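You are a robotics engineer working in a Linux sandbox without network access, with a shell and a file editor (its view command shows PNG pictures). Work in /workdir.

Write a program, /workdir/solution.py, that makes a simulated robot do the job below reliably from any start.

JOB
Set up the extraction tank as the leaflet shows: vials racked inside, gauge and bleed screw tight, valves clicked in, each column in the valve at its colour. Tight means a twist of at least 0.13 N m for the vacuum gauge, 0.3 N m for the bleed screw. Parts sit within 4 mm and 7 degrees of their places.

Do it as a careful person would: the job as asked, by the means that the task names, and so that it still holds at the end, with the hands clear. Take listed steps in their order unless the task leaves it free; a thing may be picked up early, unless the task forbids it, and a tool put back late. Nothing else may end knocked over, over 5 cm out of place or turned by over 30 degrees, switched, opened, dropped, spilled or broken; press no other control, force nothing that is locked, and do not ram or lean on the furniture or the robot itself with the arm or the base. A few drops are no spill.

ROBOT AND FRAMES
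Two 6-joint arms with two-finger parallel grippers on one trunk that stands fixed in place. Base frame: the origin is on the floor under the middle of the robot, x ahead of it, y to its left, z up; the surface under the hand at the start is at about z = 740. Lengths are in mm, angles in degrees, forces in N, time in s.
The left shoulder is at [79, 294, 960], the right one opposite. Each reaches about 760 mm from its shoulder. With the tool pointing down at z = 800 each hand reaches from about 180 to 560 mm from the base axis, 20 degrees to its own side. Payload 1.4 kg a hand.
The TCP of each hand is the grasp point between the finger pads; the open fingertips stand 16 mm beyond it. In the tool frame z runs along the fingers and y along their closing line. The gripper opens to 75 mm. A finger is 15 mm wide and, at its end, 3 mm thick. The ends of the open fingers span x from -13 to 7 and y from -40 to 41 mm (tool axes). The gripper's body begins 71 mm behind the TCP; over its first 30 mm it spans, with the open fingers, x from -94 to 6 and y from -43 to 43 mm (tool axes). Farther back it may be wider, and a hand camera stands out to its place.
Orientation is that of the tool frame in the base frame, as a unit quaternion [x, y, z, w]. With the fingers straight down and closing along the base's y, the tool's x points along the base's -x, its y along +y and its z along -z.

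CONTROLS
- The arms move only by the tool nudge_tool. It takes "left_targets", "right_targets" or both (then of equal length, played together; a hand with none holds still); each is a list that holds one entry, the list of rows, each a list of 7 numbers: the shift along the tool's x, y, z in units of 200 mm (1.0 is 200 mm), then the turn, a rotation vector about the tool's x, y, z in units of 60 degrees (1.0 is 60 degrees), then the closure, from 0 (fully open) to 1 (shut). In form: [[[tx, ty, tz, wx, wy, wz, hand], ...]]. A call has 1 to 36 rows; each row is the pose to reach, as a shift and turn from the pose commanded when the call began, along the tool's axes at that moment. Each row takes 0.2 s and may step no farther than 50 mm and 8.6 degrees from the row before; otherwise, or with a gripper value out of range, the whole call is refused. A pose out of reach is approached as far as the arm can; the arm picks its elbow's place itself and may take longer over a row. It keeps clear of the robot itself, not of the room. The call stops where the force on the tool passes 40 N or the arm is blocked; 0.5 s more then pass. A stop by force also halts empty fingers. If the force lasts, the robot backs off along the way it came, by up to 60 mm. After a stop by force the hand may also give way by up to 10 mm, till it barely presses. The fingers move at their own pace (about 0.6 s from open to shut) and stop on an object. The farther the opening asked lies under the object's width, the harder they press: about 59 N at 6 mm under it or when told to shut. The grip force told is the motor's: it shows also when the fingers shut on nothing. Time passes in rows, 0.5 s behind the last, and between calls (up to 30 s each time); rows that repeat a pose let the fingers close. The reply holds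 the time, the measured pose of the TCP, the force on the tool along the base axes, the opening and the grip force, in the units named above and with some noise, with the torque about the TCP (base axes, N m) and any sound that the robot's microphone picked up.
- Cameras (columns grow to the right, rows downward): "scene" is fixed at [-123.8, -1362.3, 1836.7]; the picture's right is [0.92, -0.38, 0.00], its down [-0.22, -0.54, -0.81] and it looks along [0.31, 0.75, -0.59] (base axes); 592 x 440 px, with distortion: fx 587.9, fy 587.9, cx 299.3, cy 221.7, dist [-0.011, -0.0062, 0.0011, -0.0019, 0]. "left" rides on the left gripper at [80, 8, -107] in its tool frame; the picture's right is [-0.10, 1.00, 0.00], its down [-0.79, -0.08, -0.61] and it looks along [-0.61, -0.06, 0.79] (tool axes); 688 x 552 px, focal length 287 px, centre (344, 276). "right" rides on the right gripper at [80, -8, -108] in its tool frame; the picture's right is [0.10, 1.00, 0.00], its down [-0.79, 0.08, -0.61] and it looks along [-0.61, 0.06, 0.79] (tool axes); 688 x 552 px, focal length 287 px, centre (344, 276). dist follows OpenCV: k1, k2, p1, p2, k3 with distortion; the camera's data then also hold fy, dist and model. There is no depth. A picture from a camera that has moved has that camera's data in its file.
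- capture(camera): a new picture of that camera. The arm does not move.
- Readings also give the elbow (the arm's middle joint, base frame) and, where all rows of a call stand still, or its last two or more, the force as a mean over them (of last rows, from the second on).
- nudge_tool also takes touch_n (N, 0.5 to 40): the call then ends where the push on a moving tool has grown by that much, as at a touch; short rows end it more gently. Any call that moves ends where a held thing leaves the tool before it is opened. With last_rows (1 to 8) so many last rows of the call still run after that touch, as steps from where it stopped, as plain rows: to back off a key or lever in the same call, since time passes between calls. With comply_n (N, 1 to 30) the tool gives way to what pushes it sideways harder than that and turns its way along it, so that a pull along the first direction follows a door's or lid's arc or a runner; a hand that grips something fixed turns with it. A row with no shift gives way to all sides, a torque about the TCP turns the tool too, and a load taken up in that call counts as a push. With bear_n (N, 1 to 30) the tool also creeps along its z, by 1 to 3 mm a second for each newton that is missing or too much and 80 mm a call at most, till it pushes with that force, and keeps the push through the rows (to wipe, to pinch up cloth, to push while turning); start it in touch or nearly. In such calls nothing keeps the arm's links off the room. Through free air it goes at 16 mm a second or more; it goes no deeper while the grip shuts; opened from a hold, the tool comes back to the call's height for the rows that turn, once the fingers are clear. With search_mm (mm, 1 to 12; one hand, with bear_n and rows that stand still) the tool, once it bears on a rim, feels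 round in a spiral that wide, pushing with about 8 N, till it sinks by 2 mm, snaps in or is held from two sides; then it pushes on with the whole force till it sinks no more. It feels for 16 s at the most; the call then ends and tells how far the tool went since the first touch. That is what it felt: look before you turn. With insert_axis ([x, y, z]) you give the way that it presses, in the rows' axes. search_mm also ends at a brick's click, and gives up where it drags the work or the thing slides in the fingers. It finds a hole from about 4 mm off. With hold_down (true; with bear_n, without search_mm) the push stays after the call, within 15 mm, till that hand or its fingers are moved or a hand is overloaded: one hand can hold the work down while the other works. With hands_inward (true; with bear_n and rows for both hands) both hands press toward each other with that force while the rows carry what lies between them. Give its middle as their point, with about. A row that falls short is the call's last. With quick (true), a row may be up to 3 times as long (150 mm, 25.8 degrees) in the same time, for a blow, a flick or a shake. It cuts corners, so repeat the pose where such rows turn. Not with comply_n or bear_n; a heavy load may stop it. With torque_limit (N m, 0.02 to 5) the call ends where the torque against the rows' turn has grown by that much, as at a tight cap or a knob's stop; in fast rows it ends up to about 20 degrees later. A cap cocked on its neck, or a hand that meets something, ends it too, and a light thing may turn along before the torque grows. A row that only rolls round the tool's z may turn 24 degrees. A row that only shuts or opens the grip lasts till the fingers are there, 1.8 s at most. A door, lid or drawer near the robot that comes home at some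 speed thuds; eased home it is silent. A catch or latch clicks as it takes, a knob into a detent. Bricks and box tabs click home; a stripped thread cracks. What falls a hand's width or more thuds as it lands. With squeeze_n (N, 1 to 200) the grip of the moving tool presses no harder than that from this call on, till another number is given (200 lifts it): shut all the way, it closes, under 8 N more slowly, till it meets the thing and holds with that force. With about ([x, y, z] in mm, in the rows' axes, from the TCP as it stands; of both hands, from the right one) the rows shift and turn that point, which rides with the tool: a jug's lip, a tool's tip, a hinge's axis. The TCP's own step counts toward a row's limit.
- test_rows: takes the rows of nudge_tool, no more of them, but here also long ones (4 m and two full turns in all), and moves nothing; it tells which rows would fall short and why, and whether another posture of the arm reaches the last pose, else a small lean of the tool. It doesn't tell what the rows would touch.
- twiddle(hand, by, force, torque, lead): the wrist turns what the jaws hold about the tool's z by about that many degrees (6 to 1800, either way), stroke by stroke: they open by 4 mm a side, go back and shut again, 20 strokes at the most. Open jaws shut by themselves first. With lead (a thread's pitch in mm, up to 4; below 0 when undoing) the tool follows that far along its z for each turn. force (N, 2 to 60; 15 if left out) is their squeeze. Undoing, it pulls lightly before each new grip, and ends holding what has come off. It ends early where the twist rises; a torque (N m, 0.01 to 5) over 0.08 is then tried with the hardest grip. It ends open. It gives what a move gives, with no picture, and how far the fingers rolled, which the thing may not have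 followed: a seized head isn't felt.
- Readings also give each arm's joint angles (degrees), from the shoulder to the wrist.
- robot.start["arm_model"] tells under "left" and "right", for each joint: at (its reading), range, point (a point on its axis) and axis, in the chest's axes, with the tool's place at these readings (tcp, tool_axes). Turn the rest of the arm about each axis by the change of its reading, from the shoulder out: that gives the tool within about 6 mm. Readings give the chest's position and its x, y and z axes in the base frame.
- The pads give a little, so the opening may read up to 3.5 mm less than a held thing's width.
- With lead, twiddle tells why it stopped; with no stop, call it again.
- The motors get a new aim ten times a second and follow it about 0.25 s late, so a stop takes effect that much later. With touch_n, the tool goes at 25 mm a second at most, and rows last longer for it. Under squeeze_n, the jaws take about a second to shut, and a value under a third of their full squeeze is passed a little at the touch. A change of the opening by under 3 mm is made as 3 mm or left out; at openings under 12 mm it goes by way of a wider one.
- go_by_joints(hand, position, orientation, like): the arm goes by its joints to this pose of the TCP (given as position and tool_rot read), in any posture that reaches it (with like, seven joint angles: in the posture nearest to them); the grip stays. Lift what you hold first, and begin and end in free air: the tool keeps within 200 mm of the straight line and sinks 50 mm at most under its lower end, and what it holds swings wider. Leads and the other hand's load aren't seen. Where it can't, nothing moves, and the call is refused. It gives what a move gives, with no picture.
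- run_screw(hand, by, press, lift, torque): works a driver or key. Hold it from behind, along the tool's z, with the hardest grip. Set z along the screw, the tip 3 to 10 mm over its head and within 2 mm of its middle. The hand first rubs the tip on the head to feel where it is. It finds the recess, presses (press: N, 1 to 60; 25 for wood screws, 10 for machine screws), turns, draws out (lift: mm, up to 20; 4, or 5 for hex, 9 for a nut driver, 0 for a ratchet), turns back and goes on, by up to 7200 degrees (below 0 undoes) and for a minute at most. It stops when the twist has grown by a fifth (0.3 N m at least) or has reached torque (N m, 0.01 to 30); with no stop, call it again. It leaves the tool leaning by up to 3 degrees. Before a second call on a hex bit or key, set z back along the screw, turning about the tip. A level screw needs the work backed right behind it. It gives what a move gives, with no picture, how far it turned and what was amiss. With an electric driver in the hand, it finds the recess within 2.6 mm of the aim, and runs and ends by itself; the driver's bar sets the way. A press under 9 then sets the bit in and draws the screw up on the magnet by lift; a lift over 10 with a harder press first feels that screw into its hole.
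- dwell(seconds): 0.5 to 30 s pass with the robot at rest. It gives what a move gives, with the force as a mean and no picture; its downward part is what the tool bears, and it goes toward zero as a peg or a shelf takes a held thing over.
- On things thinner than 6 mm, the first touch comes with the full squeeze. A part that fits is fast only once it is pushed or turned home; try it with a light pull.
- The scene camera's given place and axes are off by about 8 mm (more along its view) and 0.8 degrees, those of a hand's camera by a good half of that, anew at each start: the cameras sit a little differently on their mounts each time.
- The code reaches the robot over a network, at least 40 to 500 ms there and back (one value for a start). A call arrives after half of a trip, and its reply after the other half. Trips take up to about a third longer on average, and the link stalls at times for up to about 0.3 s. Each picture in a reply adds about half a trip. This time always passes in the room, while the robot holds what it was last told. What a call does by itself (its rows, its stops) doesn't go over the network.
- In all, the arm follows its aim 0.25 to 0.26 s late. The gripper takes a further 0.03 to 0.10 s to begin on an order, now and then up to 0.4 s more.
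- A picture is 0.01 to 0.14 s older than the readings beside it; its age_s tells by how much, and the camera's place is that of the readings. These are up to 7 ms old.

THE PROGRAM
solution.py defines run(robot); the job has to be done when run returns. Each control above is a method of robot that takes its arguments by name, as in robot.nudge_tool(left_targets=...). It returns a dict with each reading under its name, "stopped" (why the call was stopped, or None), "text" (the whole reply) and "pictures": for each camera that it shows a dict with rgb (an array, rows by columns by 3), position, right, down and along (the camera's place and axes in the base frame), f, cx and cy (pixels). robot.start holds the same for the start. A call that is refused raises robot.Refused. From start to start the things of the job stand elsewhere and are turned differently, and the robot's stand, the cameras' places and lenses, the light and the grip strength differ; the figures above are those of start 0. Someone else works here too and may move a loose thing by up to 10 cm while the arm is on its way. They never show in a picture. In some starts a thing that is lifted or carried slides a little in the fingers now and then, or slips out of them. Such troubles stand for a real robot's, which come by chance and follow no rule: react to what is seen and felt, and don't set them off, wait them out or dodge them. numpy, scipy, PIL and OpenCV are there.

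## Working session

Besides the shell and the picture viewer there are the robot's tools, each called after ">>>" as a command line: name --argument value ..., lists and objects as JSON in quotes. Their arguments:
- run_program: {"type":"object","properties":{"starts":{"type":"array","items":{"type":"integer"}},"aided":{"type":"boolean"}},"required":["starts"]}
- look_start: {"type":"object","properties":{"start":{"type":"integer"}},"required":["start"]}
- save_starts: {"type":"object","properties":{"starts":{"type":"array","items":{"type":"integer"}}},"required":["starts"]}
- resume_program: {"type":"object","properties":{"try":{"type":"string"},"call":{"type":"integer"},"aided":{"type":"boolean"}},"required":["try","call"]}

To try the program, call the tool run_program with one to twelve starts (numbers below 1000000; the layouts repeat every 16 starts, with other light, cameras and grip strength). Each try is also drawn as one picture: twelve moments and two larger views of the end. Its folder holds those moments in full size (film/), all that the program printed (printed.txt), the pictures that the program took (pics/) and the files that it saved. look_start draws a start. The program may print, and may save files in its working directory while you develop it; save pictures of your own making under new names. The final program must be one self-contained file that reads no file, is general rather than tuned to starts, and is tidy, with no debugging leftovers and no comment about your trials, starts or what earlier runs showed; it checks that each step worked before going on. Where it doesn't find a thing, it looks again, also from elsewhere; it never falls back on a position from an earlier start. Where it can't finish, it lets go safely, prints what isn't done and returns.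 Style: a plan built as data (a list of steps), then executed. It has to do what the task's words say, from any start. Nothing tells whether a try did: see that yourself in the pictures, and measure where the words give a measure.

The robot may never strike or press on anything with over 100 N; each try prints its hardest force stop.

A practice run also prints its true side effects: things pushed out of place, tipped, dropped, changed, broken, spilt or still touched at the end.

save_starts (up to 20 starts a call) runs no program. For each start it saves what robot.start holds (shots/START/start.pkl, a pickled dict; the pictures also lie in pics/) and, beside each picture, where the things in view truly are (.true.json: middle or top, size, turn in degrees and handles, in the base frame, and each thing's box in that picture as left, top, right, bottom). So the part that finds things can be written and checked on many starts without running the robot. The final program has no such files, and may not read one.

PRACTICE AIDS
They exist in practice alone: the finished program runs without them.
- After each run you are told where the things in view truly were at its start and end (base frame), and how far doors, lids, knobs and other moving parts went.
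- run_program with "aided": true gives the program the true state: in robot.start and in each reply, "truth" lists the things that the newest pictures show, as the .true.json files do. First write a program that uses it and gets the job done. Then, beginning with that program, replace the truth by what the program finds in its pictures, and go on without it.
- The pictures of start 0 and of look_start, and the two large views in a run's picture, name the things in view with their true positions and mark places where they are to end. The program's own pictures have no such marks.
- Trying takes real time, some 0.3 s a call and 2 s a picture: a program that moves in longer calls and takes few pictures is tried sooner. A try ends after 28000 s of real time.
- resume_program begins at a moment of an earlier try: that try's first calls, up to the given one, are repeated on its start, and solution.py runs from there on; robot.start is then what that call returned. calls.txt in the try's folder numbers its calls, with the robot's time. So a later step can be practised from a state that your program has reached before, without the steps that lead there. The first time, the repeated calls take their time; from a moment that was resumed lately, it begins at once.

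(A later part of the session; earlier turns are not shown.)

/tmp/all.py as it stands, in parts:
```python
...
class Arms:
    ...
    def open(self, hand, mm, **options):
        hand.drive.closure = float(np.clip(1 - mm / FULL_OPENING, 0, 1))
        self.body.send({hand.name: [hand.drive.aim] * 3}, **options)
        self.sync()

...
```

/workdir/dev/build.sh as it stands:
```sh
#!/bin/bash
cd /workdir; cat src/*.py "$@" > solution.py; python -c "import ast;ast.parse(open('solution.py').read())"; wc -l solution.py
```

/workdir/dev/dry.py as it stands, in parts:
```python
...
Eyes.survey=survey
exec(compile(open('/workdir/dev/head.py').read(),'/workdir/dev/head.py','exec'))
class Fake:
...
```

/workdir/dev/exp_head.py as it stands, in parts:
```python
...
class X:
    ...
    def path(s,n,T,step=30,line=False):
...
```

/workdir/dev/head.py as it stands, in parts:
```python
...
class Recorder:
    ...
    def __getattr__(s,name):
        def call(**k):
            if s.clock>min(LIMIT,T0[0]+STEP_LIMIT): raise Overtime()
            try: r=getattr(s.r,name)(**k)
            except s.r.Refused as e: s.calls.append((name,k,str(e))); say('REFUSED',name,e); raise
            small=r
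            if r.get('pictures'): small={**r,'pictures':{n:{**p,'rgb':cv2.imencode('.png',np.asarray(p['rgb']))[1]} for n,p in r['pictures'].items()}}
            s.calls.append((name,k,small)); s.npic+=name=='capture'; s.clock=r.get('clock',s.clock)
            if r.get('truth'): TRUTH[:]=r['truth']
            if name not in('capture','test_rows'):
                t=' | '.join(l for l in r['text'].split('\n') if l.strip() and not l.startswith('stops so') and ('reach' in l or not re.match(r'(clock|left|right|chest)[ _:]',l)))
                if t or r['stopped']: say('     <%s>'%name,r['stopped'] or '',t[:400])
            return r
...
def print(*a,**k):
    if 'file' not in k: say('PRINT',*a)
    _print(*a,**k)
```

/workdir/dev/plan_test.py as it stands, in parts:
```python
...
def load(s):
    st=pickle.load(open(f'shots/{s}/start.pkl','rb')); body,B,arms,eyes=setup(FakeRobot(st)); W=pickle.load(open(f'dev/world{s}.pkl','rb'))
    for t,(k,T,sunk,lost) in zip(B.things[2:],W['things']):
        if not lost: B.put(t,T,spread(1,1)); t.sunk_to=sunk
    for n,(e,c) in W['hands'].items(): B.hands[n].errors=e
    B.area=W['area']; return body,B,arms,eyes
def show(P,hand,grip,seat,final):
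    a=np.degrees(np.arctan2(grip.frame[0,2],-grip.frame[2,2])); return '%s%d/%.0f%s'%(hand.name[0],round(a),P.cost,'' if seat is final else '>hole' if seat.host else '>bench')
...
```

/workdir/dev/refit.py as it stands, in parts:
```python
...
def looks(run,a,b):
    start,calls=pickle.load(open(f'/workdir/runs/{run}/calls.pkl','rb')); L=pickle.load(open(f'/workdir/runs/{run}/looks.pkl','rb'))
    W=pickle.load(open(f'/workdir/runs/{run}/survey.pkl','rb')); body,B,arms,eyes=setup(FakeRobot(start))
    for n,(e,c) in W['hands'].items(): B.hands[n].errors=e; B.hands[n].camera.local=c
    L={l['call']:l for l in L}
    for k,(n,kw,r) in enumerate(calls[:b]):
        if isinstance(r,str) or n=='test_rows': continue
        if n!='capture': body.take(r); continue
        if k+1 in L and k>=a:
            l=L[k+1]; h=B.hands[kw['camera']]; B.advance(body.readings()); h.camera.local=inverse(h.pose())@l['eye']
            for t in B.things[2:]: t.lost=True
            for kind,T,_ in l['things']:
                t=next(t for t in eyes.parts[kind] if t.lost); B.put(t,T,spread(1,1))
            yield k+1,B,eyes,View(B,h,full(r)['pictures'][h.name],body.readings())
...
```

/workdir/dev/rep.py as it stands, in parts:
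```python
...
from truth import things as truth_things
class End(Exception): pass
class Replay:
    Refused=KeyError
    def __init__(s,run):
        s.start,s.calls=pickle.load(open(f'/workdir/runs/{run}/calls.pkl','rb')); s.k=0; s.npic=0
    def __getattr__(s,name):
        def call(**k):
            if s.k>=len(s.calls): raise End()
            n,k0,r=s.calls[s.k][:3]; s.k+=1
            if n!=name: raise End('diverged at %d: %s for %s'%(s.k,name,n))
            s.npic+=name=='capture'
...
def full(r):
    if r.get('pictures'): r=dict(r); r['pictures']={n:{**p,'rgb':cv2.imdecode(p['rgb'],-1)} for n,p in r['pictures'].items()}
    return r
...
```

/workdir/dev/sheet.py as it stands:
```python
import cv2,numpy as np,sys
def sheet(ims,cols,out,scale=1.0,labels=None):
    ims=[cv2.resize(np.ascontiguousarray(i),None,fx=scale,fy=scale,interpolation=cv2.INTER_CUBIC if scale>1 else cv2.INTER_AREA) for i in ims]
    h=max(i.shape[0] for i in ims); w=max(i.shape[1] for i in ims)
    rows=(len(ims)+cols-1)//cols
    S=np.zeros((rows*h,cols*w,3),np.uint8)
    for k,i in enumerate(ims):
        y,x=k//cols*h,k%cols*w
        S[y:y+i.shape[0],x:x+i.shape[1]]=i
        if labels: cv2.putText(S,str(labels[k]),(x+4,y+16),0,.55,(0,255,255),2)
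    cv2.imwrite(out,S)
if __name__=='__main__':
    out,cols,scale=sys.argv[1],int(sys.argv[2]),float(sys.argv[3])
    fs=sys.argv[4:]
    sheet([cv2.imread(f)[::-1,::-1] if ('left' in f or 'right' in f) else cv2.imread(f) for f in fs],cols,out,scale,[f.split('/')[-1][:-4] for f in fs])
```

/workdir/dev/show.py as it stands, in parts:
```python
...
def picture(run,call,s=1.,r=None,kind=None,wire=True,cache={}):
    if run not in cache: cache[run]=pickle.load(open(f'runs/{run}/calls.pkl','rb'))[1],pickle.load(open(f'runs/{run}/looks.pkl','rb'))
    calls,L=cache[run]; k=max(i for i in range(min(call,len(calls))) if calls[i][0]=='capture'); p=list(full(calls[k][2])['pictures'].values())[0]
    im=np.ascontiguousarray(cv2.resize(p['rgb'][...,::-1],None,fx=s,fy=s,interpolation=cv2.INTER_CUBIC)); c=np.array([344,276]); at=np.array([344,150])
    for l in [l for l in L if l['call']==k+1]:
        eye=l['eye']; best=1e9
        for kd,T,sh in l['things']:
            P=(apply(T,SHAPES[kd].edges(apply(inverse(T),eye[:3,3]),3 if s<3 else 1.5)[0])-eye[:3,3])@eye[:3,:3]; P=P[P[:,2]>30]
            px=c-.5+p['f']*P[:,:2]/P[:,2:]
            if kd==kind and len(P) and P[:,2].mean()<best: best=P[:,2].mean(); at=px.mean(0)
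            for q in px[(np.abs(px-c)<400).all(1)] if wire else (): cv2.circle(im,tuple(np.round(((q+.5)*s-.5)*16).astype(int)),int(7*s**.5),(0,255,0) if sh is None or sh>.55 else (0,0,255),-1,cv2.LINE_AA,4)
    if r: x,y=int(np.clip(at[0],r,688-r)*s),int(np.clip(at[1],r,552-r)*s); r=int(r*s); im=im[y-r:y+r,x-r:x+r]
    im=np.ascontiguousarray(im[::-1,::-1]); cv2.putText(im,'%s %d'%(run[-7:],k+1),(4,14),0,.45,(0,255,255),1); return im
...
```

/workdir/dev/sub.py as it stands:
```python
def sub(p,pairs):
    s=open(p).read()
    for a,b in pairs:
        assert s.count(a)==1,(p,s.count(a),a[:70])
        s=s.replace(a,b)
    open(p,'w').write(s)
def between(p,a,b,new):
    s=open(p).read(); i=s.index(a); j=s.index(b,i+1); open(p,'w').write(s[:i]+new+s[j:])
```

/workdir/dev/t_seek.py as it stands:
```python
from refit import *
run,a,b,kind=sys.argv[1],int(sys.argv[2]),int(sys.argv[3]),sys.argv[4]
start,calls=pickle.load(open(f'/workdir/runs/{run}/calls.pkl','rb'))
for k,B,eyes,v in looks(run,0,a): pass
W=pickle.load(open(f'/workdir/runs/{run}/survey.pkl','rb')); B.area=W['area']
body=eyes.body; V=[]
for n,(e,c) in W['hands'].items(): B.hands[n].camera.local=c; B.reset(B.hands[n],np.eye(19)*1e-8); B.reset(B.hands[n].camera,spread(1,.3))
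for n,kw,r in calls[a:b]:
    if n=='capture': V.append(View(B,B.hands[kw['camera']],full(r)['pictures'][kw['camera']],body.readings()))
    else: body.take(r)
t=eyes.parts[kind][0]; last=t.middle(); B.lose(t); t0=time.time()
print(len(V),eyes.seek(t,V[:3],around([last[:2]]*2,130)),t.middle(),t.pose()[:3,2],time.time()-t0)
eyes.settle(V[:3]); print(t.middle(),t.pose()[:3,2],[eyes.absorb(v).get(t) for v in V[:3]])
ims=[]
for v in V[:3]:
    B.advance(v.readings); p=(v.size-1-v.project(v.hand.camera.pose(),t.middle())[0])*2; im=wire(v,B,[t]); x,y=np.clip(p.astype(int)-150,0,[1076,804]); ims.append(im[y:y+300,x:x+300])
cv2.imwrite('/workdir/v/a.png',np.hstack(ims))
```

```bash
cd /workdir && ls -la runs/012_start*/calls.pkl runs/012_start*/states.pkl runs/010_start1*/calls.pkl; tail -n1 runs/012_start*/printed.txt; du -sh runs; df -h /workdir | tail -1; free -m; ls runs/012_start9/pics | wc -l; ls -la runs/012_start9/pics | head -5; cat /sys/fs/cgroup/memory.max 2>/dev/null; nproc
```

```text
-rw-r--r-- 1 agent agent  83479854 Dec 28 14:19 runs/010_start1/calls.pkl
-rw-r--r-- 1 agent agent 216119640 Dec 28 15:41 runs/010_start10/calls.pkl
-rw-r--r-- 1 agent agent  82881266 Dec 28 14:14 runs/010_start11/calls.pkl
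-rw-r--r-- 1 agent agent  74532286 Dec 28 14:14 runs/010_start12/calls.pkl
-rw-r--r-- 1 agent agent 115425826 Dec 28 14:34 runs/010_start13/calls.pkl
-rw-r--r-- 1 agent agent 123023601 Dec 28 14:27 runs/010_start14/calls.pkl
-rw-r--r-- 1 agent agent  83549818 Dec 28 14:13 runs/010_start15/calls.pkl
-rw-r--r-- 1 agent agent 110826136 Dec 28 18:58 runs/012_start1/calls.pkl
-rw-r--r-- 1 agent agent   1886414 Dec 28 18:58 runs/012_start1/states.pkl
-rw-r--r-- 1 agent agent 194094059 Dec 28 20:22 runs/012_start14/calls.pkl
-rw-r--r-- 1 agent agent   3939271 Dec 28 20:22 runs/012_start14/states.pkl
-rw-r--r-- 1 agent agent  83973534 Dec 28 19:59 runs/012_start2/calls.pkl
-rw-r--r-- 1 agent agent   2984624 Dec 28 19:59 runs/012_start2/states.pkl
-rw-r--r-- 1 agent agent 206887203 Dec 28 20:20 runs/012_start9/calls.pkl
-rw-r--r-- 1 agent agent   3314958 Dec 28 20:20 runs/012_start9/states.pkl
==> runs/012_start1/printed.txt <==
clock 1599 pics 186 cpu 557

==> runs/012_start14/printed.txt <==
clock 2842 pics 327 cpu 926

==> runs/012_start2/printed.txt <==
clock 2333 pics 146 cpu 1377

==> runs/012_start9/printed.txt <==
clock 3300 pics 398 cpu 401
5.7G	runs
/dev/vda        252G  7.4G   74G  10% /
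               total        used        free      shared  buff/cache   available
Mem:            3984         373        3472          13         377        3611
Swap:              0           0           0
802
total 196684
drwxr-xr-x 2 agent agent  36864 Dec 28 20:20 .
drwxr-xr-x 4 agent agent   4096 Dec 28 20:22 ..
-rw-r--r-- 1 agent agent    197 Jan  1  1970 000_left.json
-rw-r--r-- 1 agent agent 539731 Jan  1  1970 000_left.png
2
```

```bash
cd /workdir && ls runs/012_start9/pics | grep png | head -8; ls runs/012_start9/pics | grep png | tail -3; head -8 runs/012_start9/calls.txt | cut -c1-150; cat dev/lib.py | head -30; grep -n "full(" dev/*.py | cut -c1-110; python - <<'E'
import pickle,cv2,numpy as np
st,calls=pickle.load(open('/workdir/runs/012_start2/calls.pkl','rb'))
ks=[k for k,c in enumerate(calls) if c[0]=='capture']; print(ks[:6],ks[-2:])
import glob
fs=sorted(glob.glob('/workdir/runs/012_start2/pics/*.png'))[3:]; print(fs[:3],fs[-2:])
p=list(calls[ks[2]][2]['pictures'].values())[0]; a=cv2.imdecode(p['rgb'],-1); b=cv2.imread(fs[2])[...,::-1]; print(np.abs(a.astype(int)-b).max(), p.keys())
E
```

```text
000_left.png
000_right.png
000_scene.png
003_right.png
006_right.png
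008_right.png
011_right.png
013_right.png
992_right.png
994_right.png
996_left.png
1 2.8 s nudge_tool
2 4.9 s nudge_tool
3 5.0 s capture
4 8.4 s nudge_tool
5 8.5 s capture
6 10.8 s nudge_tool
7 10.9 s capture
8 13.7 s nudge_tool
"""loads src/*.py into one namespace; offline stubs"""
import glob,pickle,sys,types,numpy as np,cv2,os
np.set_printoptions(precision=2,suppress=True,linewidth=190)
sys.path.insert(0,'/workdir/dev')
for _f in sorted(glob.glob('/workdir/src/*.py')): exec(compile(open(_f).read(),_f,'exec'))
from sheet import sheet
class FakeRobot:
    def __init__(s,start): s.start=start
def offline(start):
    body=Body(FakeRobot(start)); return body,Belief(body,start['pictures'])
def draw(view,fits,s=2,gain=150,crop=None):
    im=cv2.resize(np.clip(view.image*gain,0,255).astype(np.uint8)[...,::-1],None,fx=s,fy=s,interpolation=cv2.INTER_CUBIC)
    im=np.ascontiguousarray(im)
    for f in fits:
        if not hasattr(f,'errors'): continue
        px=view.project(np.eye(4),apply(f.relative,f.points))[0]
        for p,e,u in zip(px,f.errors,f.sure):
            c=(0,255,0) if abs(e)<.6 and u>.5 else (0,255,255) if abs(e)<1.2 and u>.5 else (0,0,255)
            cv2.circle(im,tuple(np.round(((p+.5)*s-.5)*16).astype(int)),int(8*s**.5),c,-1,cv2.LINE_AA,4)
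    if crop is not None:
        x,y,r=crop; x=int(np.clip(x,r,688-r)); y=int(np.clip(y,r,552-r)); im=im[(y-r)*s:(y+r)*s,(x-r)*s:(x+r)*s]
    return np.ascontiguousarray(im[::-1,::-1])
KIND={'vacuum tank':'tank','vial rack':'rack','tank lid':'lid','collection vial':'vial','vacuum gauge':'gauge','bleed screw':'screw'}
def true_things(s):
    from truth import things
    out=[]; cols=None
    for t in things(s%16):
        if t['name'] in KIND: out.append((KIND[t['name']],frame([*t['centre'][:2],t['foot_top_z'][0]],spin(t['yaw']))))
    return out
def readings_of(p): return {n:(q-BACKLASH*p['way']*(n==p['hand']),p['opening'] if n==p['hand'] else 75.) for n,q in p['qs'].items()}
dev/plot.py:3:    im=np.full((h,w,3),255,np.uint8); X=np.concatenate([s[0] for s in series]); Y=np.concatenate
dev/refit.py:16:            yield k+1,B,eyes,View(B,h,full(r)['pictures'][h.name],body.readings())
dev/rep.py:15:            return full(r)
dev/rep.py:17:def full(r):
dev/rep.py:28:        if n=='capture': out.append((k['camera'],full(r)['pictures'][k['camera']],c[3] if len(c)
dev/show.py:5:    calls,L=cache[run]; k=max(i for i in range(min(call,len(calls))) if calls[i][0]=='capture');
dev/t_seek.py:9:    if n=='capture': V.append(View(B,B.hands[kw['camera']],full(r)['pictures'][kw['camera']],b
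dev/topview.py:3:    (x0,y0),(x1,y1)=box; im=np.full((int((x1-x0)*s),int((y1-y0)*s),3),170,np.uint8)
[2, 4, 6, 8, 10, 12] [948, 959]
['/workdir/runs/012_start2/pics/003_right.png', '/workdir/runs/012_start2/pics/006_right.png', '/workdir/runs/012_start2/pics/009_right.png'] ['/workdir/runs/012_start2/pics/988_right.png', '/workdir/runs/012_start2/pics/998_left.png']
0 dict_keys(['position', 'right', 'down', 'along', 'f', 'cx', 'cy', 'age_s', 'rgb'])
```

```bash
cd /workdir && export OPENBLAS_NUM_THREADS=1 && grep -n "calls.pkl" dev/*.py | cut -c1-170; PYTHONPATH=dev python - <<'E'
from sub import *
sub('dev/head.py',[("'rgb':cv2.imencode('.png',np.asarray(p['rgb']))[1]}","'rgb':s.npic}")])
sub('dev/rep.py',[("pickle.load(open(f'/workdir/runs/{run}/calls.pkl','rb'))","load_calls(run)"),
("'rgb':cv2.imdecode(p['rgb'],-1)}","'rgb':np.ascontiguousarray(cv2.imread(p['rgb'])[...,::-1]) if isinstance(p['rgb'],str) else cv2.imdecode(p['rgb'],-1)}"),
("class End(Exception): pass\n","""class End(Exception): pass
def load_calls(run):
    start,calls=pickle.load(open(f'/workdir/runs/{run}/calls.pkl','rb'))
    files=sorted((f for f in glob.glob(f'/workdir/runs/{run}/pics/*.png') if not os.path.basename(f).startswith('000_')),key=lambda f:int(os.path.basename(f).split('_')[0]))
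    for c in calls:
        if c[0]=='capture' and not isinstance(c[2],str):
            for p in c[2]['pictures'].values():
                if isinstance(p['rgb'],int): p['rgb']=files[p['rgb']]
    return start,calls
""")])
sub('dev/show.py',[("pickle.load(open(f'runs/{run}/calls.pkl','rb'))[1]","load_calls(run)[1]")])
E
cat dev/refit.py; dev/build.sh dev/head.py
```

```text
dev/calls.py:5:start,calls=pickle.load(open(f'runs/{run}/calls.pkl','rb'))
dev/head.py:25:        pickle.dump((dict(s.start),s.calls),open('calls.pkl','wb')); pickle.dump(LOOKS,open('looks.pkl','wb')); pickle.dump(STATES,open('states.pkl','wb'))
dev/leant.py:6:    start,calls=pickle.load(open(f'runs/{run}/calls.pkl','rb')); body=Body(FakeRobot(start)); B=Belief(body,start['pictures']); L=pickle.load(open(f'runs/{
dev/refit.py:4:    start,calls=pickle.load(open(f'/workdir/runs/{run}/calls.pkl','rb')); L=pickle.load(open(f'/workdir/runs/{run}/looks.pkl','rb'))
dev/rep.py:8:        s.start,s.calls=pickle.load(open(f'/workdir/runs/{run}/calls.pkl','rb')); s.k=0; s.npic=0
dev/show.py:4:    if run not in cache: cache[run]=pickle.load(open(f'runs/{run}/calls.pkl','rb'))[1],pickle.load(open(f'runs/{run}/looks.pkl','rb'))
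dev/t_seek.py:3:start,calls=pickle.load(open(f'/workdir/runs/{run}/calls.pkl','rb'))
"""refit one kind in the stored looks of a run"""
from rep import *
def looks(run,a,b):
    start,calls=pickle.load(open(f'/workdir/runs/{run}/calls.pkl','rb')); L=pickle.load(open(f'/workdir/runs/{run}/looks.pkl','rb'))
    W=pickle.load(open(f'/workdir/runs/{run}/survey.pkl','rb')); body,B,arms,eyes=setup(FakeRobot(start))
    for n,(e,c) in W['hands'].items(): B.hands[n].errors=e; B.hands[n].camera.local=c
    L={l['call']:l for l in L}
    for k,(n,kw,r) in enumerate(calls[:b]):
        if isinstance(r,str) or n=='test_rows': continue
        if n!='capture': body.take(r); continue
        if k+1 in L and k>=a:
            l=L[k+1]; h=B.hands[kw['camera']]; B.advance(body.readings()); h.camera.local=inverse(h.pose())@l['eye']
            for t in B.things[2:]: t.lost=True
            for kind,T,_ in l['things']:
                t=next(t for t in eyes.parts[kind] if t.lost); B.put(t,T,spread(1,1))
            yield k+1,B,eyes,View(B,h,full(r)['pictures'][h.name],body.readings())
if __name__=='__main__':
  for s in (0,7,12,5):
    log=open(f'/workdir/runs/010_start{s}/log.txt').read().split('\n'); a,b=[int(l.split()[0]) for l in log if "'rack_vial', 0" in l or "STEP ('set_lid" in l][:2]; o=[]
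    for k,B,eyes,v in looks(f'010_start{s}',a,b):
        t=eyes.parts['rack'][0]; f=Fit(v,t,t.pose(),spread(2,.8),B.scene(t))
        if f.amount>25: o.append('%.2f/%d(%.1f %.1f %.1f)'%(f.support,f.amount,*f.moved[:3]))
    print(s,*o[:14])
2766 solution.py
```

```bash
cd /workdir && sed -i "s#start,calls=pickle.load(open(f'/workdir/runs/{run}/calls.pkl','rb'));#start,calls=load_calls(run);#" dev/refit.py && sed -i "s#start,calls=pickle.load(open(f'/workdir/runs/{run}/calls.pkl','rb'))#start,calls=load_calls(run)#" dev/t_seek.py && rm -f dev/ba0.pkl dev/ba0b.pkl && cp -r src src_v13
```

```text
(no output)
```

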